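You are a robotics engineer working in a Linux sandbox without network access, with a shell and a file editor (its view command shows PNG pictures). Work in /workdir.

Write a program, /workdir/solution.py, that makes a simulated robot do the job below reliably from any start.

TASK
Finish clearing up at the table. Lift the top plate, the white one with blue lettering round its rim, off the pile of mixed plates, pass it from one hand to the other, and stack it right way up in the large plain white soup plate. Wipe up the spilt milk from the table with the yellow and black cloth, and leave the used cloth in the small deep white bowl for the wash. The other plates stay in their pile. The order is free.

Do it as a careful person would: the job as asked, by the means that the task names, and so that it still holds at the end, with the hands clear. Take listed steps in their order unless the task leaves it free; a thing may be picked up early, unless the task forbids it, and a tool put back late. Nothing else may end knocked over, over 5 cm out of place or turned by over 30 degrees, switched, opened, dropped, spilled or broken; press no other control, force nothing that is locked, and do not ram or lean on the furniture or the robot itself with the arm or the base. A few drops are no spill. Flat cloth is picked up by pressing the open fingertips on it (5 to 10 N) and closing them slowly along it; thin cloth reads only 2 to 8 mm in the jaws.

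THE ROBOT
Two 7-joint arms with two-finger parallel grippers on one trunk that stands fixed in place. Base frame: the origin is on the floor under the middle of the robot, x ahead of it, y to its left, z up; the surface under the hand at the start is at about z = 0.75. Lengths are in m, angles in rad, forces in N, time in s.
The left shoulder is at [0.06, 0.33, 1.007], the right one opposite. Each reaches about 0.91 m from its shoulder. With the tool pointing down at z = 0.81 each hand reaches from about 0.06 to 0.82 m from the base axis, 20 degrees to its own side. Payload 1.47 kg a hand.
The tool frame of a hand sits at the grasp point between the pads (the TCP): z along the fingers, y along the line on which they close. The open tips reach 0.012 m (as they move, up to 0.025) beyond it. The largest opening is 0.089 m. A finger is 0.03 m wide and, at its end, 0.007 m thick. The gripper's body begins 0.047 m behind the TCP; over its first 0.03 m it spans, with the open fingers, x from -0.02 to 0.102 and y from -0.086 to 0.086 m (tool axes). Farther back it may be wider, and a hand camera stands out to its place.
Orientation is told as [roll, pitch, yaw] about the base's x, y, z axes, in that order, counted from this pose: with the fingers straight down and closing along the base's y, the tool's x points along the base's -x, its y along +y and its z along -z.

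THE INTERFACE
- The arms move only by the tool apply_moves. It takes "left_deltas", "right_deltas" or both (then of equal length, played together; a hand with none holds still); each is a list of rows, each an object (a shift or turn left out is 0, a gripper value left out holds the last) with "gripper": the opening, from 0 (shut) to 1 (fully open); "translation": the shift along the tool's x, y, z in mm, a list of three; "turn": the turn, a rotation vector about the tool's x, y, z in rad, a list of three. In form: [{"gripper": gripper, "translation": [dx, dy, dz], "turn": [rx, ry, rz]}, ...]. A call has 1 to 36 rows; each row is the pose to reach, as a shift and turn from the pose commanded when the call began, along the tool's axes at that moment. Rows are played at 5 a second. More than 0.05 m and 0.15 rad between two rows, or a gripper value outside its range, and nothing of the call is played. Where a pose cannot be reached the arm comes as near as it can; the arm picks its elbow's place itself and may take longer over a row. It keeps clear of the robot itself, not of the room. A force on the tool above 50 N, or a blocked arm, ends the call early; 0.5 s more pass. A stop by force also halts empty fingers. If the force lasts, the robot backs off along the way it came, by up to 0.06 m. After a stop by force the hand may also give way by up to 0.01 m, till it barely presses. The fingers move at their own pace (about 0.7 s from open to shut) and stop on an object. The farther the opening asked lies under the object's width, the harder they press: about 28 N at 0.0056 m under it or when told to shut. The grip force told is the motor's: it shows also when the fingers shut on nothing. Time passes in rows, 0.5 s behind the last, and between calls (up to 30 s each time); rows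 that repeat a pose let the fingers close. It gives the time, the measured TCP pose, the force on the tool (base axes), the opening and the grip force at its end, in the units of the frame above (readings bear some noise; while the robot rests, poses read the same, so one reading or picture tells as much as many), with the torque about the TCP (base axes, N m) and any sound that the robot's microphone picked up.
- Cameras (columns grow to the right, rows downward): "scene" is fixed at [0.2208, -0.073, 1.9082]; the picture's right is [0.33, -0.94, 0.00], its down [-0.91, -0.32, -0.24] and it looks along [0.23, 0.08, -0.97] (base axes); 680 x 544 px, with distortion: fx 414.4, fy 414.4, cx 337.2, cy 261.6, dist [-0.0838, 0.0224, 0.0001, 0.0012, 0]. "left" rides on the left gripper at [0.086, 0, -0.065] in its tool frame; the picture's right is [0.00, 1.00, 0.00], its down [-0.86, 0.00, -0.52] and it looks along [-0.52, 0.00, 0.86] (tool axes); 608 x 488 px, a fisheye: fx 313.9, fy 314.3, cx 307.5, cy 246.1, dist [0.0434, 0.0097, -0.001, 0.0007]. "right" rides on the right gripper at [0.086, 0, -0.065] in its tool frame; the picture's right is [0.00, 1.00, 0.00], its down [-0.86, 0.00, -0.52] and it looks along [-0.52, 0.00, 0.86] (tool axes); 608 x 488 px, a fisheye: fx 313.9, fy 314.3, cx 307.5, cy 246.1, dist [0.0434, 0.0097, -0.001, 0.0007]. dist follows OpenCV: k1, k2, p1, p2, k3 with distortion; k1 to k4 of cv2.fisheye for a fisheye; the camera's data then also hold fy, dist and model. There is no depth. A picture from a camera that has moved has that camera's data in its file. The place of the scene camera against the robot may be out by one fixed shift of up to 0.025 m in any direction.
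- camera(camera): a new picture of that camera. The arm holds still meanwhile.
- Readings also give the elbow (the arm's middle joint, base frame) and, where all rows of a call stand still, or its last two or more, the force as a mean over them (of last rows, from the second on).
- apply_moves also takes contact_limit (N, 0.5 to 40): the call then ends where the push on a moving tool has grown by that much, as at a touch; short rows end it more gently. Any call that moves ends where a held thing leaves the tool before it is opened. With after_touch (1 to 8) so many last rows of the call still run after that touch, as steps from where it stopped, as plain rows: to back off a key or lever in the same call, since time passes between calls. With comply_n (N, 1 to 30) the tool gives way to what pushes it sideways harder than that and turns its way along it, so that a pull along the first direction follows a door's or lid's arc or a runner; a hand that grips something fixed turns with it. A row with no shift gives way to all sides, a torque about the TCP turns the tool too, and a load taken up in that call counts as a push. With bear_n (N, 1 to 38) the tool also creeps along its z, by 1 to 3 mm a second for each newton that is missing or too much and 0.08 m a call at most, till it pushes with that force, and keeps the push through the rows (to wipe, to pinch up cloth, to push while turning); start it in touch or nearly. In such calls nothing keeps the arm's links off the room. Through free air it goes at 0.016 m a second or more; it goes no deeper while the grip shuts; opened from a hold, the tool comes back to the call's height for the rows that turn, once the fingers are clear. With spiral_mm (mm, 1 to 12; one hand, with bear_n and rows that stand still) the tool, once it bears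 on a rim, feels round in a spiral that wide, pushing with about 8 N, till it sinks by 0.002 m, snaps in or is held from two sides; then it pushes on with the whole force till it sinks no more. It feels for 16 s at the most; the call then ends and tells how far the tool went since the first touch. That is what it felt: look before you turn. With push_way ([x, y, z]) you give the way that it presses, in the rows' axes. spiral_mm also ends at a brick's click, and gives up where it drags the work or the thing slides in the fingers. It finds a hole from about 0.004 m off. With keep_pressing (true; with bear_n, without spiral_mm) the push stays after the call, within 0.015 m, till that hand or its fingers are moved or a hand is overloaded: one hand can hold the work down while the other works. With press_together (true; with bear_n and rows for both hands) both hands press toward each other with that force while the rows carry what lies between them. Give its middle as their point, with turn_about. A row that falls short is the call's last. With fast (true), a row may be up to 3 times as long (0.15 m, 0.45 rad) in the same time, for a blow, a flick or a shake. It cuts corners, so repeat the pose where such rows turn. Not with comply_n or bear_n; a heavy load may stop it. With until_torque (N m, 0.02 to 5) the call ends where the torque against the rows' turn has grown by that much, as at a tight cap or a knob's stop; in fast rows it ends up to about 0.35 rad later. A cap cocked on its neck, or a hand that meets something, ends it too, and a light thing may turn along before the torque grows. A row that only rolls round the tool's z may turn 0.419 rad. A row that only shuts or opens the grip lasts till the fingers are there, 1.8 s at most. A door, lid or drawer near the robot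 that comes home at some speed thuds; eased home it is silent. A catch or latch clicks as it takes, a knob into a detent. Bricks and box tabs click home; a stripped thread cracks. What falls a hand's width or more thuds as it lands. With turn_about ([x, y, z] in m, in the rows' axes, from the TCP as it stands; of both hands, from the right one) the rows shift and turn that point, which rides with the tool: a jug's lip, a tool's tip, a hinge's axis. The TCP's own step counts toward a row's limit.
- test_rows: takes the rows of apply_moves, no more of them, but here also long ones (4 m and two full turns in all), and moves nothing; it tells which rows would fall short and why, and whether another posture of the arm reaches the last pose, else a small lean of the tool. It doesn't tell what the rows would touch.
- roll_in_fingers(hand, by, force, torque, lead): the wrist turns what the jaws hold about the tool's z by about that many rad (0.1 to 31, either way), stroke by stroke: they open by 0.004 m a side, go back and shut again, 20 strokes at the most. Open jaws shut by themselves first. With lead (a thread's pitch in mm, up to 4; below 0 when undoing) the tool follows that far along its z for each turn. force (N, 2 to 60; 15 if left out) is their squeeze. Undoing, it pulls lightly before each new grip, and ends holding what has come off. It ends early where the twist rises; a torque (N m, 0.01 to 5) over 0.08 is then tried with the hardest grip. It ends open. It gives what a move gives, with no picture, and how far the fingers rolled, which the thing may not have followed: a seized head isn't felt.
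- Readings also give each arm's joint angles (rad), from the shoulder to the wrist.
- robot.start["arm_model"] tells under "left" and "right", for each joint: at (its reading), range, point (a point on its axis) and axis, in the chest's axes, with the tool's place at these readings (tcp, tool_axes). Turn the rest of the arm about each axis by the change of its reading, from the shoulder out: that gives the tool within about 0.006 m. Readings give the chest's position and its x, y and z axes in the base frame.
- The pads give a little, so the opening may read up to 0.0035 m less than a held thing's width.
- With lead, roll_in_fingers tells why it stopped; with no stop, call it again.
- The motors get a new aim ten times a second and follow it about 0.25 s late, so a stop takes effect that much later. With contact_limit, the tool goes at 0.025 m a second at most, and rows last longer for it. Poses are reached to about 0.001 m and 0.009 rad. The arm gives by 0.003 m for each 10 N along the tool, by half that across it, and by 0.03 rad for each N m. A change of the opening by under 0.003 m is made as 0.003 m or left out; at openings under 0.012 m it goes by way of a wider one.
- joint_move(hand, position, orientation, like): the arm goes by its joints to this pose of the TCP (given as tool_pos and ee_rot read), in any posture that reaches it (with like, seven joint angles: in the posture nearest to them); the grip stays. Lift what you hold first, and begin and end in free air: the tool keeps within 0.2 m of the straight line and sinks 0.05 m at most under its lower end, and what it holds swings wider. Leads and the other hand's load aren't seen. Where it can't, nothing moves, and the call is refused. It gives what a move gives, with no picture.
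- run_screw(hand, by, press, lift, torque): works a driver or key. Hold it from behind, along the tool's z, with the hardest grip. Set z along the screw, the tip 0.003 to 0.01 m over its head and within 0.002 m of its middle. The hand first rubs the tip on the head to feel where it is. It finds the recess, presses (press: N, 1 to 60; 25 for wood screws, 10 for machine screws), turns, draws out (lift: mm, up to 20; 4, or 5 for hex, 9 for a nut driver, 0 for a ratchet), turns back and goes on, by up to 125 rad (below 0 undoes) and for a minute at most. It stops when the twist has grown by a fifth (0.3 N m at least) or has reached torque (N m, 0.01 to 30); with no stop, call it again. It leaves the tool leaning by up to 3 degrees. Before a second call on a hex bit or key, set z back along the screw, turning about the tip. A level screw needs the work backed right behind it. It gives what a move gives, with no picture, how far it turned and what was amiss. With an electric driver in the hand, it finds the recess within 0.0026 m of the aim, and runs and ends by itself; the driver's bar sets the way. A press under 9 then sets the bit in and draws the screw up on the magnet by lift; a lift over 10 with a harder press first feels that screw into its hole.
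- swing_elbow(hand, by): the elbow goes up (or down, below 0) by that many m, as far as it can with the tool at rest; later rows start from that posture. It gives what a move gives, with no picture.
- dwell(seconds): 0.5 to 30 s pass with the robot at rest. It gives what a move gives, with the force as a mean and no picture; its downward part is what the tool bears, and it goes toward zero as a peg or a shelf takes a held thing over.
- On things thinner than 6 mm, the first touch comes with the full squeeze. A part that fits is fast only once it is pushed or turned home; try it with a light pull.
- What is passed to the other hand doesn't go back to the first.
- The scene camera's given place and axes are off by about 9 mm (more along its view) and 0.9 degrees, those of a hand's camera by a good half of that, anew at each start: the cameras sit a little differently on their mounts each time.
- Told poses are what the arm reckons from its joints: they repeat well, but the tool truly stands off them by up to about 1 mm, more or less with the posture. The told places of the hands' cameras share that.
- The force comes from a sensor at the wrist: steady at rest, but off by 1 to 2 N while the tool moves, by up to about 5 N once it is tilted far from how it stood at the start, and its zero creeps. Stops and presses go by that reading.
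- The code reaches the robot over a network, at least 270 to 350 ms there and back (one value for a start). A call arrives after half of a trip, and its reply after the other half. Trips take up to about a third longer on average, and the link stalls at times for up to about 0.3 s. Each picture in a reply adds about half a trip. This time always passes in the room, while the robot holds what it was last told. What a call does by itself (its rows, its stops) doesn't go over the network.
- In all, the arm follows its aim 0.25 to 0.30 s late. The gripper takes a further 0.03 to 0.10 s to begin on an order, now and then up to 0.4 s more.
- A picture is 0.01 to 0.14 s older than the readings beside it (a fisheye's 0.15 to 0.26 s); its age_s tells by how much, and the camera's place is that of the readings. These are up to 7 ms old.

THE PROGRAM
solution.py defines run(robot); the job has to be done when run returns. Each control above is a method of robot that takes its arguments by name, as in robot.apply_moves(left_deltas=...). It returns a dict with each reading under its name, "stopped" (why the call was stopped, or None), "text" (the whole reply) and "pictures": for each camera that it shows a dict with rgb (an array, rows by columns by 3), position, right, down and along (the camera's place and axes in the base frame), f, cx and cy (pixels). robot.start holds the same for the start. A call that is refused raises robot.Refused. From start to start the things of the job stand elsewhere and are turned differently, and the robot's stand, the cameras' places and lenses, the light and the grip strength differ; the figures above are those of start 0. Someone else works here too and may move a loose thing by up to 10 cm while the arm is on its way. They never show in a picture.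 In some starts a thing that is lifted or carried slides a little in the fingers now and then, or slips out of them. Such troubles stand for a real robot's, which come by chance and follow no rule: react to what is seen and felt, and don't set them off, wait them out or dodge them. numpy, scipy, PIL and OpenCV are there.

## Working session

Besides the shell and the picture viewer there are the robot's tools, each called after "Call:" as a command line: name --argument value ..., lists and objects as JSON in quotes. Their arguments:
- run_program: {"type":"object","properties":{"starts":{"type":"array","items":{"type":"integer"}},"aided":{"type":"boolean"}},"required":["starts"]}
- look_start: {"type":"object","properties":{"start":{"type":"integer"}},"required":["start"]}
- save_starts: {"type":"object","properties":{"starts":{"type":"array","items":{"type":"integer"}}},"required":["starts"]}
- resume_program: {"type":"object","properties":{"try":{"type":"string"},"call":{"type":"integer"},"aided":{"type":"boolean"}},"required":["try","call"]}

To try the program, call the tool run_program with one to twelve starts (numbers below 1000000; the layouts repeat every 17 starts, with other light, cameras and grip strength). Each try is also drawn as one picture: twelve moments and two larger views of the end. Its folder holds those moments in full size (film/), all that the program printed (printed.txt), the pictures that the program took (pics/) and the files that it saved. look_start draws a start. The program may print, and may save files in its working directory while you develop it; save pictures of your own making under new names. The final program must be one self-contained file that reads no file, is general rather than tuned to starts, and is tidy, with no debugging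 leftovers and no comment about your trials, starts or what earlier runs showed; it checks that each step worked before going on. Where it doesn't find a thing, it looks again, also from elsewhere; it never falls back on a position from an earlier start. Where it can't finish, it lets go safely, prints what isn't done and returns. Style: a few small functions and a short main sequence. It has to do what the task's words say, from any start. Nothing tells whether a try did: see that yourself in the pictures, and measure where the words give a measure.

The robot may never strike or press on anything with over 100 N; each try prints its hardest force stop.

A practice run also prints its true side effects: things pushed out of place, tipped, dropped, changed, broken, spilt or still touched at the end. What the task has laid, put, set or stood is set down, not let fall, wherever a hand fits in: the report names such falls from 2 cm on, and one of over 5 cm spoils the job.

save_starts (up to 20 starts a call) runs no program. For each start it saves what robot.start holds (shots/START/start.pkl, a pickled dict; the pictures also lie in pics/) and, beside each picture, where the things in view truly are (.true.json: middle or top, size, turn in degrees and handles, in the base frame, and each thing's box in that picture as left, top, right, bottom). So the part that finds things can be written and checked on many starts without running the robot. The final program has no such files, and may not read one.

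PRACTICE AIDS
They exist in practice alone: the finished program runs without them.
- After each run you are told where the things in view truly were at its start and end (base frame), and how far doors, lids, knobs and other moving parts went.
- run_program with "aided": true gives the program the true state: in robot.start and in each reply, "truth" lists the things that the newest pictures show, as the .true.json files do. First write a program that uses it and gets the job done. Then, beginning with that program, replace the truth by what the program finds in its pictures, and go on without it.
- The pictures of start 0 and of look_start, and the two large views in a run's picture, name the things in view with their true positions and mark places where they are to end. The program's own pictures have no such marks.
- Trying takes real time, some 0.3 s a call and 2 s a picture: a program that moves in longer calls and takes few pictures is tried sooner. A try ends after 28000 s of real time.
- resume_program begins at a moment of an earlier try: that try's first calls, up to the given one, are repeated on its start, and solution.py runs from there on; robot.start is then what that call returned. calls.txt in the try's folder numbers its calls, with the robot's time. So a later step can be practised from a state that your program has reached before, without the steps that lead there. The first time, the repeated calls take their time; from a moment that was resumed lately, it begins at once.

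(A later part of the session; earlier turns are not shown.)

```bash
cd /workdir; ls; ls dev runs; cat dev/lib.py; cat dev/e5.py; cat runs/007_start5/printed.txt
```

```text
dev
pics
runs
shots
solution.py
start0
dev:
a.png
b.png
c.png
e1.py
e2.py
e3.py
e4.py
e5.py
kin.py
lib.py
m0.png
m1.png
m2.png
sheet.py

runs:
002_start0
003_start0
004_start0
004_start1
004_start3
004_start4
005_start0
006_start0
007_start1
007_start11
007_start13
007_start14
007_start2
007_start5
007_start7
007_start9
import numpy as np, cv2, pickle
from scipy.spatial.transform import Rotation as Rot
np.set_printoptions(precision=4, suppress=True, linewidth=200)
DOWN = np.diag([-1.0, 1.0, -1.0])
UP = np.array([0, 0, 1.0])

def side_R(heading, dip, cam_left):
    z = np.array([np.cos(heading) * np.cos(dip), np.sin(heading) * np.cos(dip), -np.sin(dip)])
    x = np.array([-np.sin(heading), np.cos(heading), 0]) * (1 if cam_left else -1)
    return np.c_[x, np.cross(z, x), z]

def down_R(yaw=0.0, pitch=0.0):
    return Rot.from_euler('yz', [pitch, yaw]).as_matrix() @ DOWN

def rpy(R):
    return [float(v) for v in Rot.from_matrix(R @ DOWN).as_euler('xyz')]

class Rig:
    def __init__(self, robot):
        self.robot = robot
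        self.last = robot.start
        self.n = 0
    def call(self, name, **kw):
        r = getattr(self.robot, name)(**kw)
        if 'left_tool_pos' in r or 'right_tool_pos' in r:
            self.last = {**self.last, **r}
        return r
    def pose(self, side):
        return (np.array(self.last[side + '_tool_pos']),
                Rot.from_euler('xyz', self.last[side + '_ee_rot']).as_matrix() @ DOWN)
    def rows(self, side, poses, grip=None):
        p0, R0 = self.pose(side)
        out = []
        for p, R in poses:
            row = {'translation': [float(v) for v in R0.T @ (p - p0) * 1000],
                   'turn': [float(v) for v in Rot.from_matrix(R0.T @ R).as_rotvec()]}
            if grip is not None:
                row['gripper'] = float(grip)
            out.append(row)
        return out
    def line(self, side, p, R=None, step=0.03, turn=0.12):
        p0, R0 = self.pose(side)
        R = R0 if R is None else R
        p = np.array(p, float)
        w = Rot.from_matrix(R0.T @ R).as_rotvec()
        n = int(max(1, np.ceil(np.linalg.norm(p - p0) / step), np.ceil(np.linalg.norm(w) / turn)))
        return [(p0 + (p - p0) * k / n, R0 @ Rot.from_rotvec(w * k / n).as_matrix()) for k in range(1, n + 1)]
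    def move(self, side, p, R=None, grip=None, step=0.03, turn=0.12, **kw):
        poses = self.line(side, p, R, step, turn)
        while poses:
            r = self.call('apply_moves', **{side + '_deltas': self.rows(side, poses[:36], grip)}, **kw)
            poses = poses[36:]
            if r['stopped']:
                break
        self.show(side, r)
        return r
    def grip(self, side, g):
        r = self.call('apply_moves', **{side + '_deltas': [{'gripper': float(g)}] * 2})
        self.show(side, r)
        return r
    def jump(self, side, p, R, like=None):
        kw = {} if like is None else {'like': [float(v) for v in like]}
        r = self.call('joint_move', hand=side, position=[float(v) for v in p], orientation=rpy(R), **kw)
        self.show(side, r)
        return r
    def show(self, side, r):
        L = self.last
        print(f"t={L['time_s']} {side} p={L[side+'_tool_pos']} rot={L[side+'_ee_rot']} F={L[side+'_force']} T={L[side+'_torque']} w={L[side+'_grip_width']} gf={L[side+'_gripper_force']} q={L[side+'_joint angles']} stop={r['stopped']} pics={list(r.get('pictures') or [])}")
    def shot(self, cam, name=None):
        r = self.call('camera', camera=cam)
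        pic = r['pictures'][cam]
        self.n += 1
        pickle.dump({'pic': pic, 'last': {k: v for k, v in self.last.items() if k != 'pictures'}, 'truth': r.get('truth')}, open(f"{name or 's'}_{self.n:02d}_{cam}.pkl", 'wb'))
        return pic

def tip_len(w):
    return np.sqrt(0.055 ** 2 - (w / 2 - 0.0089) ** 2) - 0.030

def truth(r, name):
    T = r['truth']
    return next((t for t in T if t['name'] == name), None)

def tt(g, names=('lettered plate', 'flowered plate')):
    for n in names:
        t = truth(g.last, n)
        if t: print('    ', {k: v for k, v in t.items() if k not in ('size', 'corners')})

def project(pic, pts):
    pts = np.asarray(pts, float)
    v = (pts - pic['position']) @ np.array([pic['right'], pic['down'], pic['along']]).T
    k = pic['dist']
    if pic['model'] == 'fisheye':
        r = np.hypot(v[..., 0], v[..., 1]) + 1e-12
        t = np.arctan2(r, v[..., 2])
        s = t * (1 + k[0] * t ** 2 + k[1] * t ** 4 + k[2] * t ** 6 + k[3] * t ** 8) / r
        x, y = v[..., 0] * s, v[..., 1] * s
        bad = t > 1.3
    else:
        z = np.maximum(v[..., 2], 1e-6)
        a, b = v[..., 0] / z, v[..., 1] / z
        q = a * a + b * b
        s = 1 + k[0] * q + k[1] * q ** 2 + k[4] * q ** 3
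        x = a * s + 2 * k[2] * a * b + k[3] * (q + 2 * a * a)
        y = b * s + k[2] * (q + 2 * b * b) + 2 * k[3] * a * b
        bad = q > 2.0
    uv = np.stack([pic['f'] * x + pic['cx'], pic['fy'] * y + pic['cy']], -1)
    uv[bad] = -1000
    return uv

def warp(pic, z, x0=0.15, x1=1.1, y0=-0.7, y1=0.7, res=0.002):
    xs, ys = np.arange(x1, x0, -res), np.arange(y1, y0, -res)
    X, Y = np.meshgrid(xs, ys, indexing='ij')
    uv = project(pic, np.stack([X, Y, np.full_like(X, z)], -1)).astype(np.float32)
    return cv2.remap(pic['rgb'], uv[..., 0], uv[..., 1], cv2.INTER_LINEAR), X, Y

def unit(a):
    return np.array([np.cos(a), np.sin(a), 0.0])

def rim_truth(g, side=None):
    t = truth(g.last, 'lettered plate')
    return np.array(t['centre']) + UP * 0.0175

def brief(g, tag, side):
    a = truth(g.last, 'lettered plate')
    p, R = g.pose(side)
    L = g.last
    tip = p + R[:, 2] * tip_len(L[side + '_grip_width'])
    if a is None:
        print(tag, 'no plate'); return
    print(f"{L['time_s']:5.1f} {tag}: plate {a['centre']} tilt {a['tilt']} {a['foot_top_z']} tip r {np.linalg.norm(tip[:2]-a['centre'][:2]):.4f} dz {a['centre'][2]+.0175-tip[2]:.4f} w {L[side+'_grip_width']} gf {L[side+'_gripper_force']} FL {L['left_force']} FR {L['right_force']} q {np.round(L[side+'_joint angles'],1)} stop {L['stopped']} {L.get('sound','')}")

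def run(robot):
    g = Rig(robot)
    g.show = lambda *a: None
    g.move('left', [0.42, 0.42, 1.12], down_R())
    g.move('right', [0.42, -0.42, 1.12], down_R())
    g.jump('right', [0.35, -0.6, 1.1], down_R(np.pi), [-0.7, 0, 0, 1.7, 0, 1.4, -0.7])
    g.shot('scene', 'survey')
    g.jump('left', [0.45, 0.33, 1.17], down_R(-1.5, -0.35), [0, 0, 0, 1.7, 0.3, 1.4, 1.4])
    g.shot('left', 'watch')
    g.move('right', [0.45, -0.25, 1.05], down_R(np.pi, 0.3))
    g.shot('right', 'survey')
    k = np.array(truth(robot.start, 'microfibre cloth')['centre'])
    g.move('right', [k[0], k[1], 0.97], down_R(np.pi, 0.3))
    g.shot('right', 'cloth')
    g.move('right', [k[0], k[1], 0.87], down_R(np.pi))
    g.shot('right', 'cloth')
    g.shot('left', 'watch')
    g.move('right', [0.5, -0.2, 1.1], down_R(np.pi))
    g.move('left', [0.5, 0.45, 1.12])
    H = np.array([0.64, 0.12, 0.90]); hR = 0.92
    g.jump('right', H - unit(hR) * 0.16 + UP * 0.15, side_R(hR, 0.6, False), [0.5, 0.3, 0.1, 2.0, 2.3, 0.7, -1.2])
    brief(g, 'wait', 'right')
    c = rim_truth(g)
    h = np.arctan2(c[1] - 0.33, c[0] - 0.06) - 0.4
    dip = 0.32
    R = side_R(h, dip, True)
    d = unit(h)
    w = 0.020
    def at(r, z):
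        return c - d * r + UP * z - R[:, 2] * tip_len(w) + R[:, 1] * w / 2
    g.jump('left', at(0.17, 0.2), side_R(h, 0.7, True), [-0.5, 0.3, 0.1, 2.0, 2.3, 0.7, -1.2])
    g.shot('left', 'pile')
    g.move('left', at(0.14, 0.09), R, grip=w / 0.0887)
    g.shot('left', 'pile')
    g.move('left', at(0.115, 0.03), R)
    g.shot('left', 'pile'); brief(g, 'near', 'left')
    c = rim_truth(g)
    g.move('left', at(0.112, -0.009), R)
    g.move('left', at(0.094, -0.009), R, step=0.0012, contact_limit=3)
    brief(g, 'touch', 'left')
    r0 = -(g.pose('left')[0] - at(0, 0)) @ d + 0.0007
    g.move('left', at(r0, 0.018), R, step=0.003)
    brief(g, 'up', 'left')
    g.move('left', at(0.072, 0.014), R, step=0.002)
    brief(g, 'in', 'left')
    g.grip('left', 0)
    brief(g, 'shut', 'left')
    g.move('left', g.pose('left')[0] + UP * 0.035, R, step=0.005)
    g.shot('left', 'held'); brief(g, 'lift', 'left')
    RL = side_R(-0.92, dip, True)
    g.move('left', H - unit(-0.92) * 0.105, RL, step=0.015)
    brief(g, 'carry', 'left')
    g.shot('right', 'pass'); g.shot('left', 'held')
    RR = side_R(hR, dip, False)
    g.move('right', H - unit(hR) * 0.16 + UP * 0.09, RR, grip=0.034 / 0.0887)
    g.shot('right', 'pass'); brief(g, 'near', 'right')
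    c = rim_truth(g)
    goal = c - unit(hR) * 0.080 - UP * 0.0085 - RR[:, 2] * 0.0247
    g.move('right', goal - RR[:, 2] * 0.05, RR)
    g.move('right', goal, RR, step=0.005, contact_limit=4)
    g.shot('right', 'in'); brief(g, 'in', 'right')
    g.call('apply_moves', right_deltas=[{'gripper': 0.0}] * 5, comply_n=2)
    brief(g, 'shut', 'right'); brief(g, 'shut', 'left')
    g.grip('left', 0.4)
    brief(g, 'open', 'right')
    p, R = g.pose('left')
    g.move('left', p - R[:, 2] * 0.07, R, step=0.01)
    brief(g, 'out', 'right')
    g.move('left', H - unit(-0.92) * 0.2 + UP * 0.2, side_R(-0.92, 0.7, True))
    g.shot('left', 'pass'); g.shot('right', 'held'); brief(g, 'seen', 'right')
    S = np.array(truth(g.last, 'large soup plate')['centre'])
    h2 = np.arctan2(S[1] + 0.33, S[0] - 0.06) + 0.9
    R2 = side_R(h2, dip, False)
    p, R = g.pose('right')
    loc = R.T @ (rim_truth(g) - p)
    g.move('right', np.r_[S[:2], 0.87] - R2 @ loc, R2, step=0.015)
    hw = np.arctan2(S[1] - 0.33, S[0] - 0.06) - 0.3
    g.move('left', np.r_[S[:2], 1.1] - unit(hw) * 0.28, side_R(hw, 0.8, True))
    g.shot('left', 'soup'); g.shot('right', 'soup'); g.shot('scene', 'soup'); brief(g, 'over', 'right')
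    S = np.array(truth(g.last, 'large soup plate')['centre'])
    p, R = g.pose('right')
    loc = R.T @ (rim_truth(g) - p)
    g.move('right', np.r_[S[:2], 0.815] - R2 @ loc, R2, step=0.01)
    brief(g, 'low', 'right')
    g.move('right', np.r_[S[:2], 0.785] - R2 @ loc, R2, step=0.0012, contact_limit=3)
    g.shot('right', 'down'); brief(g, 'down', 'right')
    p, R = g.pose('right')
    g.move('right', p + UP * 0.005, R, grip=0.014 / 0.0887, step=0.002)
    g.shot('right', 'down'); brief(g, 'open', 'right')
    p, R = g.pose('right')
    for k in range(1, 5):
        g.move('right', p - R[:, 2] * 0.012 * k, R, step=0.003)
        brief(g, 'out', 'right')
    g.move('right', p - R[:, 2] * 0.1 + UP * 0.1, R)
    g.shot('left', 'done'); g.shot('right', 'done'); brief(g, 'end', 'right')
 35.2 wait: plate [0.832, 0.237, 0.821] tilt 0 [0.803, 0.839] tip r 0.3691 dz -0.2052 w 0.0888 gf 0.0 FL [0.6, 0.0, 0.5] FR [-0.7, -0.7, 0.0] q [-0.7 -0.2  1.2  2.2  1.5  0.5 -0. ] stop None 
 41.6 near: plate [0.832, 0.237, 0.821] tilt 0 [0.803, 0.839] tip r 0.1119 dz -0.0386 w 0.0196 gf 0.0 FL [2.2, 0.8, 0.9] FR [-1.1, -0.7, 0.4] q [ 0.   0.5 -0.2  2.   2.2  0.8 -1. ] stop None 
 47.8 touch: plate [0.834, 0.237, 0.821] tilt 0 [0.803, 0.84] tip r 0.0942 dz -0.0003 w 0.0196 gf 0.1 FL [2.1, 0.9, 0.9] FR [-1.7, -0.5, 0.3] q [ 0.   0.6 -0.1  1.9  2.3  0.8 -1. ] stop stopped in row 16 (left hand): the force on the tool changed by as much as was asked; the commanded pose now lies on the row's line, as far along as the tool got 
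 50.5 up: plate [0.833, 0.237, 0.83] tilt 7 [0.796, 0.864] tip r 0.0944 dz -0.0181 w 0.0196 gf 1.0 FL [2.0, 0.9, -0.7] FR [-1.3, -0.6, 0.3] q [ 0.   0.5 -0.1  2.   2.3  0.8 -1. ] stop None 
 54.0 in: plate [0.852, 0.223, 0.832] tilt 4 [0.804, 0.859] tip r 0.0948 dz -0.0132 w 0.0196 gf 0.5 FL [-1.1, 2.7, 1.0] FR [-1.6, -0.7, 0.1] q [ 0.1  0.6 -0.1  1.9  2.3  0.8 -1. ] stop None 
 55.4 shut: plate [0.834, 0.236, 0.821] tilt 0 [0.803, 0.839] tip r 0.0715 dz -0.0246 w 0.0 gf 22.9 FL [1.9, 0.9, 0.8] FR [-1.6, -0.6, 0.0] q [ 0.1  0.6 -0.1  1.9  2.3  0.8 -1. ] stop stopped in row 2 (left hand): the held thing left the tool; the commanded pose is now the measured one 
 57.8 lift: plate [0.834, 0.236, 0.821] tilt 0 [0.803, 0.839] tip r 0.0715 dz -0.0594 w 0.0 gf 22.9 FL [2.2, 0.9, 1.0] FR [-1.6, -0.7, 0.2] q [ 0.1  0.5 -0.1  1.9  2.2  0.7 -0.9] stop None 
 61.8 carry: plate [0.834, 0.236, 0.821] tilt 0 [0.803, 0.839] tip r 0.2483 dz -0.0541 w 0.0 gf 22.8 FL [2.0, 0.9, 1.3] FR [-1.2, -0.9, 0.7] q [ 0.1  0.2 -0.1  2.4  1.9  1.  -1. ] stop None 
 64.4 near: plate [0.834, 0.236, 0.821] tilt 0 [0.803, 0.839] tip r 0.3571 dz -0.1432 w 0.0335 gf 0.0 FL [1.8, 0.7, 1.2] FR [-1.3, -0.8, 0.7] q [-0.7  0.1  1.2  2.3  2.3  0.5 -1. ] stop None 
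 70.6 in: plate [0.836, 0.24, 0.822] tilt 1 [0.802, 0.841] tip r 0.0972 dz 0.0038 w 0.0335 gf 0.0 FL [1.7, 0.5, 1.2] FR [-1.3, -0.7, 0.2] q [ 0.3  1.3  0.7  0.9  1.7  0.1 -0.9] stop stopped in row 9 (right hand): the force on the tool changed by as much as was asked; the commanded pose now lies on the row's line, as far along as the tool got 
 73.4 shut: plate [0.835, 0.24, 0.821] tilt 0 [0.803, 0.84] tip r 0.0966 dz 0.0025 w 0.004 gf 26.2 FL [1.8, 0.8, 1.1] FR [-1.6, -0.7, 0.5] q [ 0.3  1.3  0.7  0.9  1.6  0.1 -0.8] stop None 
 73.4 shut: plate [0.835, 0.24, 0.821] tilt 0 [0.803, 0.84] tip r 0.2505 dz -0.0536 w 0.0 gf 22.6 FL [1.8, 0.8, 1.1] FR [-1.6, -0.7, 0.5] q [ 0.1  0.2 -0.1  2.4  1.9  1.  -1. ] stop None 
 75.0 open: plate [0.835, 0.24, 0.821] tilt 0 [0.803, 0.839] tip r 0.0967 dz 0.0025 w 0.004 gf 26.4 FL [1.8, 0.7, 1.1] FR [-1.7, -0.9, 0.5] q [ 0.3  1.3  0.7  0.9  1.6  0.1 -0.8] stop None 
 77.2 out: plate [0.836, 0.24, 0.821] tilt 0 [0.803, 0.839] tip r 0.0973 dz 0.0025 w 0.004 gf 26.2 FL [2.0, 0.6, 1.0] FR [-1.6, -1.2, 0.7] q [ 0.3  1.3  0.7  0.9  1.6  0.1 -0.9] stop None 
 79.5 seen: plate [0.836, 0.24, 0.821] tilt 0 [0.803, 0.839] tip r 0.0972 dz 0.0024 w 0.004 gf 25.7 FL [1.6, 0.4, 0.9] FR [-1.2, -0.7, 0.3] q [ 0.3  1.3  0.7  0.9  1.6  0.1 -0.9] stop None 
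 90.3 over: plate [0.818, -0.197, 0.809] tilt 25 [0.733, 0.886] tip r 0.0836 dz -0.0389 w 0.004 gf 26.9 FL [1.5, 0.6, 1.1] FR [-0.9, -1.2, -0.8] q [-0.5  1.   0.5  1.4  1.1  0.9 -0.6] stop None 
 93.3 low: plate [0.841, -0.185, 0.806] tilt 20 [0.74, 0.871] tip r 0.0886 dz -0.0303 w 0.0036 gf 25.6 FL [1.3, 0.3, 1.1] FR [-1.8, -0.9, -0.7] q [-0.5  1.1  0.5  1.2  1.1  1.  -0.5] stop None 
 99.2 down: plate [0.846, -0.181, 0.791] tilt 10 [0.748, 0.834] tip r 0.0955 dz -0.0157 w 0.0036 gf 25.9 FL [1.2, 0.4, 1.0] FR [-1.4, -2.0, -0.7] q [-0.5  1.1  0.5  1.2  1.1  0.9 -0.5] stop None 
101.2 open: plate [0.846, -0.181, 0.791] tilt 10 [0.748, 0.834] tip r 0.0945 dz -0.0203 w 0.014 gf 1.0 FL [1.3, 0.3, 1.1] FR [-1.8, -1.1, -0.8] q [-0.5  1.1  0.5  1.2  1.1  0.9 -0.5] stop None 
103.3 out: plate [0.845, -0.183, 0.776] tilt 0 [0.758, 0.794] tip r 0.1035 dz -0.0399 w 0.014 gf 0.1 FL [1.2, 0.3, 1.0] FR [-0.9, -0.8, 0.7] q [-0.5  1.1  0.5  1.2  1.1  1.  -0.5] stop None 
105.0 out: plate [0.845, -0.183, 0.776] tilt 0 [0.758, 0.794] tip r 0.1152 dz -0.0429 w 0.014 gf 0.0 FL [1.2, 0.4, 1.0] FR [-1.4, -0.8, 1.0] q [-0.5  1.1  0.5  1.2  1.1  1.  -0.6] stop None 
106.6 out: plate [0.845, -0.183, 0.776] tilt 0 [0.758, 0.794] tip r 0.1255 dz -0.0471 w 0.014 gf 0.0 FL [1.3, 0.4, 1.1] FR [-0.8, -0.5, 0.8] q [-0.5  1.   0.5  1.3  1.1  1.  -0.5] stop None 
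108.4 out: plate [0.845, -0.183, 0.776] tilt 0 [0.758, 0.794] tip r 0.1377 dz -0.0503 w 0.014 gf 0.1 FL [1.2, 0.3, 1.0] FR [-0.6, -0.6, 0.6] q [-0.6  1.   0.5  1.3  1.1  1.  -0.6] stop None 
110.2 end: plate [0.845, -0.183, 0.776] tilt 0 [0.758, 0.794] tip r 0.1870 dz -0.1671 w 0.014 gf 0.0 FL [1.2, 0.2, 1.0] FR [-1.5, -0.1, 1.0] q [-0.7  0.8  0.5  1.4  1.1  1.1 -0.4] stop None 
```

```bash
cd /workdir; cat dev/e4.py; cat dev/sheet.py; ls runs/007_start5 runs/007_start5/pics
```

```text
def cl(g):
    t = truth(g.last, 'microfibre cloth')
    print('    ', t and {k: v for k, v in t.items() if k not in ('name', 'box')})

def run(robot):
    g = Rig(robot)
    c = np.array(truth(robot.start, 'microfibre cloth')['centre'])
    b = np.array(truth(robot.start, 'cereal bowl')['centre'])
    m = np.array([c[0] - 0.19, c[1] + 0.165, 0.75])
    R = down_R(np.pi)
    g.jump('right', [0.5, c[1], 1.0], R, [0.4, 0.1, 0, 1.7, 0, 1.4, 0.4])
    g.shot('right')
    g.jump('left', [0.42, 0.42, 0.92], down_R(-1.4, -0.6))
    g.move('right', [c[0], c[1], 0.9], R)
    g.shot('right')
    g.move('right', [c[0], c[1], 0.82], R)
    g.move('right', [c[0], c[1], 0.762], R, step=0.004, contact_limit=4)
    g.shot('right'); cl(g)
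    r = g.call('apply_moves', right_deltas=[{'gripper': float(v)} for v in np.r_[1, 1, 1, np.linspace(1, 0, 12), 0, 0]], bear_n=6)
    g.show('right', r); cl(g)
    g.shot('right')
    g.move('right', [c[0], c[1], 0.97], R, step=0.015)
    g.shot('right'); g.shot('left'); cl(g)
    g.move('right', [m[0], m[1], 0.97], R, step=0.02)
    g.shot('left'); cl(g)
    g.move('right', [m[0], m[1], 0.83], R, step=0.01)
    g.move('right', [m[0], m[1], 0.77], R, step=0.004, contact_limit=4)
    g.shot('left'); g.shot('right'); cl(g)
    p, _ = g.pose('right')
    poses = [(p + 0.045 * min(1, k / 10) * np.array([np.cos(k * 0.4), np.sin(k * 0.4), 0]), R) for k in range(1, 33)]
    r = g.call('apply_moves', right_deltas=g.rows('right', poses), bear_n=6)
    g.show('right', r); cl(g); print(r['text'])
    g.shot('left'); g.shot('right')
    p, _ = g.pose('right')
    g.move('right', [p[0], p[1], 1.0], R, step=0.015)
    g.shot('left'); cl(g)
    g.move('right', [b[0], b[1], 1.0], R, step=0.02)
    g.shot('left'); g.shot('scene'); g.shot('right'); cl(g)
    g.move('right', [b[0], b[1], 0.82], R, step=0.008)
    g.shot('left'); g.shot('right'); cl(g)
    g.grip('right', 0.6)
    g.move('right', [b[0], b[1], 1.0], R, step=0.015)
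    g.shot('left'); g.shot('scene'); g.shot('right'); cl(g)
import sys, glob, cv2, numpy as np, os
run, cam = sys.argv[1], sys.argv[2]
rot = {'cw':cv2.ROTATE_90_CLOCKWISE,'ccw':cv2.ROTATE_90_COUNTERCLOCKWISE}.get(sys.argv[3] if len(sys.argv)>3 else '')
d = glob.glob(f'/workdir/runs/{run}*')[0]
fs = sorted(glob.glob(f'{d}/pics/*_{cam}.png'))
if len(sys.argv)>4: fs = fs[slice(*[int(v) if v else None for v in sys.argv[4].split(':')])]
ims=[]
for f in fs:
    im=cv2.imread(f)
    if rot is not None: im=cv2.rotate(im,rot)
    cv2.putText(im,os.path.basename(f)[:-4],(30,40),0,.7,(0,0,255),2); ims.append(im)
n=4 if rot is not None else 3
h=max(i.shape[0] for i in ims); w=max(i.shape[1] for i in ims)
ims=[cv2.copyMakeBorder(i,0,h-i.shape[0],0,w-i.shape[1],0) for i in ims]
while len(ims)%n: ims.append(np.zeros_like(ims[0]))
cv2.imwrite('/workdir/dev/a.png',np.vstack([np.hstack(ims[i:i+n]) for i in range(0,len(ims),n)]))
print(len(fs))
runs/007_start5:
calls.txt
cloth_04_right.pkl
cloth_05_right.pkl
done_22_left.pkl
done_23_right.pkl
down_20_right.pkl
down_21_right.pkl
film
film.png
held_10_left.pkl
held_12_left.pkl
held_16_right.pkl
in_14_right.pkl
pass_11_right.pkl
pass_13_right.pkl
pass_15_left.pkl
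pics
pile_07_left.pkl
pile_08_left.pkl
pile_09_left.pkl
printed.txt
solution.py
soup_17_left.pkl
soup_18_right.pkl
soup_19_scene.pkl
survey_01_scene.pkl
survey_03_right.pkl
watch_02_left.pkl
watch_06_left.pkl

runs/007_start5/pics:
000_left.json
000_left.png
000_right.json
000_right.png
000_scene.json
000_scene.png
005_scene.json
005_scene.png
008_left.json
008_left.png
010_right.json
010_right.png
013_right.json
013_right.png
015_right.json
015_right.png
016_left.json
016_left.png
023_left.json
023_left.png
025_left.json
025_left.png
027_left.json
027_left.png
037_left.json
037_left.png
039_right.json
039_right.png
040_left.json
040_left.png
043_right.json
043_right.png
047_right.json
047_right.png
053_left.json
053_left.png
054_right.json
054_right.png
058_left.json
058_left.png
059_right.json
059_right.png
060_scene.json
060_scene.png
064_right.json
064_right.png
066_right.json
066_right.png
073_left.json
073_left.png
075_right.json
075_right.png
```

```bash
cd /workdir; for s in 1 2 7 9 11 13 14; do echo == $s; grep -E "touch|up:|54.. in|shut|lift|carry| in:" runs/007_start$s/printed.txt | head -6 | cut -c1-170; done; python3 dev/sheet.py 007_start5 left cw 3:7
```

```text
== 1
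 44.1 touch: plate [0.833, 0.437, 0.821] tilt 0 [0.803, 0.84] tip r 0.0940 dz -0.0003 w 0.0205 gf 0.2 FL [-0.9, -0.8, 1.0] FR [0.3, -0.2, -0.1] q [ 0.2  0.7 -0.6  2.   2.
 46.9 up: plate [0.831, 0.438, 0.83] tilt 7 [0.798, 0.863] tip r 0.0926 dz -0.0178 w 0.0205 gf 0.7 FL [-1.3, -1.0, -0.4] FR [0.1, -0.2, 0.0] q [ 0.2  0.6 -0.6  2.   2.3  
 50.4 in: plate [0.842, 0.434, 0.833] tilt 7 [0.801, 0.865] tip r 0.0798 dz -0.0113 w 0.0205 gf 0.3 FL [-2.3, -0.5, 0.2] FR [0.1, -0.2, 0.0] q [ 0.2  0.7 -0.6  1.9  2.3  
 52.8 shut: plate [0.847, 0.432, 0.851] tilt 1 [0.83, 0.871] tip r 0.0843 dz 0.0057 w 0.0038 gf 26.0 FL [-1.1, -0.9, 1.0] FR [0.1, -0.1, -0.1] q [ 0.2  0.7 -0.6  1.9  2.3
 55.3 lift: plate [0.846, 0.433, 0.887] tilt 0 [0.869, 0.906] tip r 0.0844 dz 0.0060 w 0.0038 gf 27.0 FL [-1.2, -1.0, -1.8] FR [0.2, -0.1, 0.0] q [ 0.2  0.6 -0.6  1.9  2.
 61.0 carry: plate [0.641, 0.118, 0.88] tilt 1 [0.86, 0.899] tip r 0.0841 dz 0.0060 w 0.0038 gf 25.9 FL [-0.4, -2.1, -1.2] FR [0.1, 0.0, 0.1] q [ 0.5  0.2 -0.5  2.4  1.9 
== 2
 41.6 touch: plate [0.833, 0.287, 0.821] tilt 0 [0.803, 0.84] tip r 0.0926 dz -0.0009 w 0.0196 gf 0.2 FL [-1.3, 1.2, -3.5] FR [-1.2, -0.6, -0.3] q [-0.   0.6 -0.2  1.9  2
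 44.3 up: plate [0.831, 0.288, 0.831] tilt 7 [0.797, 0.866] tip r 0.0903 dz -0.0167 w 0.0199 gf 1.2 FL [0.7, 0.3, -5.8] FR [-1.3, -0.6, -0.3] q [-0.   0.5 -0.2  2.   2.3 
 47.6 in: plate [0.84, 0.282, 0.832] tilt 9 [0.794, 0.87] tip r 0.0789 dz -0.0128 w 0.0199 gf 0.1 FL [-0.7, 0.9, -5.3] FR [-1.2, -0.7, -0.4] q [ 0.   0.6 -0.1  1.9  2.3  
 49.7 shut: plate [0.845, 0.279, 0.85] tilt 1 [0.83, 0.871] tip r 0.0848 dz 0.0062 w 0.0036 gf 19.9 FL [0.7, 0.3, -4.3] FR [-1.2, -0.7, -0.5] q [ 0.   0.6 -0.1  1.9  2.3 
 52.1 lift: plate [0.845, 0.28, 0.887] tilt 1 [0.867, 0.906] tip r 0.0843 dz 0.0073 w 0.0036 gf 19.4 FL [0.9, 0.2, -7.3] FR [-1.3, -0.6, -0.4] q [ 0.   0.5 -0.1  1.9  2.2
 56.5 carry: plate [0.639, 0.117, 0.881] tilt 1 [0.861, 0.901] tip r 0.0839 dz 0.0066 w 0.0036 gf 20.1 FL [1.6, 0.2, -7.1] FR [-1.3, -0.7, -0.4] q [ 0.   0.2 -0.1  2.4  1
== 7
 40.8 touch: plate [0.833, 0.387, 0.821] tilt 0 [0.803, 0.84] tip r 0.0922 dz -0.0006 w 0.0195 gf 0.1 FL [-0.7, 0.0, -0.3] FR [0.0, -0.4, 0.3] q [-0.1  0.6 -0.2  2.   2.3
 43.4 up: plate [0.831, 0.388, 0.831] tilt 8 [0.797, 0.865] tip r 0.0897 dz -0.0172 w 0.02 gf 1.1 FL [0.8, -1.1, -2.2] FR [-0.2, -0.4, 0.3] q [-0.1  0.5 -0.2  2.   2.3  0
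 46.7 in: plate [0.841, 0.383, 0.833] tilt 8 [0.798, 0.867] tip r 0.0790 dz -0.0114 w 0.02 gf 0.7 FL [0.4, -0.8, -1.8] FR [-0.1, -0.4, 0.2] q [-0.1  0.6 -0.2  1.9  2.3  0
 48.1 shut: plate [0.846, 0.382, 0.849] tilt 1 [0.829, 0.869] tip r 0.0845 dz 0.0054 w 0.004 gf 25.9 FL [1.4, -1.2, -0.6] FR [-0.3, -0.3, 0.2] q [-0.   0.6 -0.2  1.9  2.3
 50.5 lift: plate [0.846, 0.382, 0.886] tilt 0 [0.867, 0.905] tip r 0.0845 dz 0.0067 w 0.004 gf 26.4 FL [1.3, -1.0, -3.9] FR [-0.2, -0.7, 0.2] q [-0.   0.5 -0.2  1.9  2.2
 55.6 carry: plate [0.643, 0.117, 0.881] tilt 1 [0.862, 0.9] tip r 0.0843 dz 0.0057 w 0.0045 gf 26.3 FL [1.6, -1.1, -4.1] FR [-0.2, -0.4, 0.3] q [ 0.1  0.2 -0.1  2.4  1.9
== 9
 41.2 touch: plate [0.833, 0.337, 0.821] tilt 0 [0.803, 0.84] tip r 0.0924 dz -0.0005 w 0.0197 gf 0.4 FL [-0.7, 1.1, 0.8] FR [-0.6, -0.6, -0.2] q [-0.   0.6 -0.2  2.   2.
 43.9 up: plate [0.831, 0.337, 0.832] tilt 8 [0.797, 0.866] tip r 0.0902 dz -0.0162 w 0.02 gf 0.6 FL [1.4, 0.0, -1.2] FR [-0.6, -0.7, -0.4] q [-0.   0.5 -0.2  2.   2.3  0
 47.1 in: plate [0.841, 0.333, 0.832] tilt 9 [0.796, 0.869] tip r 0.0789 dz -0.0132 w 0.02 gf 0.3 FL [0.2, 0.3, -0.6] FR [-0.5, -0.7, -0.2] q [-0.   0.6 -0.2  1.9  2.3  0
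 48.8 shut: plate [0.845, 0.331, 0.85] tilt 1 [0.831, 0.87] tip r 0.0839 dz 0.0059 w 0.0041 gf 26.5 FL [1.2, 0.1, 0.5] FR [-0.6, -0.6, -0.3] q [ 0.   0.6 -0.2  1.9  2.3  
 51.2 lift: plate [0.845, 0.331, 0.886] tilt 1 [0.867, 0.905] tip r 0.0845 dz 0.0069 w 0.0041 gf 26.0 FL [1.2, 0.0, -2.4] FR [-0.5, -0.8, -0.4] q [ 0.   0.5 -0.2  1.9  2.
 55.8 carry: plate [0.643, 0.117, 0.881] tilt 1 [0.863, 0.9] tip r 0.0847 dz 0.0059 w 0.0041 gf 26.1 FL [1.5, -0.1, -3.5] FR [-0.6, -0.3, -0.2] q [ 0.1  0.2 -0.1  2.4  1.
== 11
 41.1 touch: plate [0.833, 0.237, 0.821] tilt 0 [0.803, 0.84] tip r 0.0937 dz -0.0005 w 0.0196 gf 0.1 FL [-2.5, 1.2, 0.9] FR [0.1, 0.1, 0.4] q [ 0.1  0.6 -0.2  1.9  2.3  
 43.8 up: plate [0.832, 0.238, 0.831] tilt 7 [0.796, 0.865] tip r 0.0913 dz -0.0165 w 0.02 gf 0.6 FL [-0.2, 0.3, -1.3] FR [0.1, 0.3, 0.4] q [ 0.1  0.5 -0.2  1.9  2.3  0.8
 47.0 in: plate [0.84, 0.233, 0.832] tilt 9 [0.793, 0.87] tip r 0.0783 dz -0.0132 w 0.02 gf 0.5 FL [-1.4, 0.5, -1.1] FR [0.1, 0.2, 0.5] q [ 0.1  0.6 -0.1  1.9  2.3  0.8 -
 48.5 shut: plate [0.844, 0.23, 0.849] tilt 1 [0.829, 0.87] tip r 0.0838 dz 0.0045 w 0.0039 gf 26.4 FL [-0.4, 0.4, 0.3] FR [0.1, 0.3, 0.4] q [ 0.1  0.6 -0.1  1.9  2.3  0.
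 50.9 lift: plate [0.845, 0.231, 0.886] tilt 1 [0.866, 0.906] tip r 0.0838 dz 0.0057 w 0.0039 gf 26.1 FL [-0.2, -0.6, -2.4] FR [-0.1, 0.4, 0.3] q [ 0.1  0.5 -0.1  1.9  2.
 54.9 carry: plate [0.642, 0.118, 0.881] tilt 1 [0.86, 0.901] tip r 0.0839 dz 0.0056 w 0.0039 gf 25.9 FL [-0.3, 0.1, -2.4] FR [0.0, 0.1, 0.6] q [ 0.1  0.2 -0.1  2.4  1.9 
== 13
 44.3 touch: plate [0.883, 0.287, 0.821] tilt 0 [0.803, 0.84] tip r 0.0930 dz 0.0002 w 0.0195 gf 0.1 FL [-1.1, 0.5, 0.6] FR [0.1, 0.6, 0.0] q [ 0.2  0.8 -0.4  1.8  2.3  0
 47.1 up: plate [0.881, 0.288, 0.831] tilt 7 [0.797, 0.864] tip r 0.0901 dz -0.0162 w 0.0199 gf 0.7 FL [0.1, -0.8, -2.5] FR [0.0, 0.6, -0.1] q [ 0.2  0.7 -0.4  1.8  2.3  
 50.4 in: plate [0.89, 0.282, 0.833] tilt 7 [0.798, 0.868] tip r 0.0785 dz -0.0112 w 0.0199 gf 0.3 FL [-0.8, -0.3, -2.5] FR [0.0, 0.6, -0.1] q [ 0.2  0.8 -0.4  1.7  2.3  
 51.9 shut: plate [0.894, 0.28, 0.85] tilt 1 [0.83, 0.87] tip r 0.0833 dz 0.0054 w 0.0036 gf 23.9 FL [0.6, -0.8, -1.2] FR [0.0, 0.6, -0.1] q [ 0.2  0.8 -0.4  1.7  2.3  0.
 54.3 lift: plate [0.894, 0.28, 0.888] tilt 0 [0.869, 0.906] tip r 0.0839 dz 0.0075 w 0.0036 gf 24.5 FL [0.5, -0.7, -3.9] FR [0.0, 0.7, -0.1] q [ 0.2  0.7 -0.4  1.7  2.2 
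 59.1 carry: plate [0.639, 0.118, 0.88] tilt 1 [0.86, 0.9] tip r 0.0842 dz 0.0056 w 0.0036 gf 24.1 FL [0.8, -1.7, -3.1] FR [0.3, 1.0, -0.3] q [ 0.3  0.2 -0.4  2.4  1.9  1
== 14
 44.6 touch: plate [0.883, 0.337, 0.821] tilt 0 [0.803, 0.84] tip r 0.0939 dz 0.0002 w 0.0195 gf 0.0 FL [-1.4, -0.1, 1.6] FR [1.5, -0.8, -1.3] q [ 0.2  0.8 -0.4  1.8  2.3
 48.3 up: plate [0.88, 0.338, 0.831] tilt 7 [0.797, 0.865] tip r 0.0916 dz -0.0167 w 0.0198 gf 0.6 FL [-1.3, -0.5, -0.1] FR [1.6, -0.9, -1.3] q [ 0.2  0.7 -0.4  1.8  2.3 
 51.7 in: plate [0.89, 0.333, 0.833] tilt 9 [0.796, 0.87] tip r 0.0781 dz -0.0111 w 0.0198 gf 0.2 FL [-2.4, 0.2, 0.5] FR [1.5, -0.9, -1.3] q [ 0.2  0.8 -0.4  1.7  2.3  0.
 53.4 shut: plate [0.895, 0.331, 0.851] tilt 1 [0.83, 0.872] tip r 0.0838 dz 0.0066 w 0.0038 gf 26.5 FL [-1.0, -0.4, 1.3] FR [1.5, -0.8, -1.4] q [ 0.2  0.8 -0.4  1.7  2.3
 55.9 lift: plate [0.895, 0.331, 0.888] tilt 0 [0.87, 0.906] tip r 0.0840 dz 0.0084 w 0.0038 gf 25.9 FL [-0.9, -0.3, -1.8] FR [1.4, -0.8, -1.3] q [ 0.2  0.7 -0.4  1.7  2.
 61.0 carry: plate [0.642, 0.118, 0.882] tilt 1 [0.862, 0.901] tip r 0.0838 dz 0.0077 w 0.0038 gf 26.0 FL [-0.7, 0.6, -1.3] FR [1.6, -0.9, -1.1] q [ 0.3  0.2 -0.4  2.4  2
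4
```

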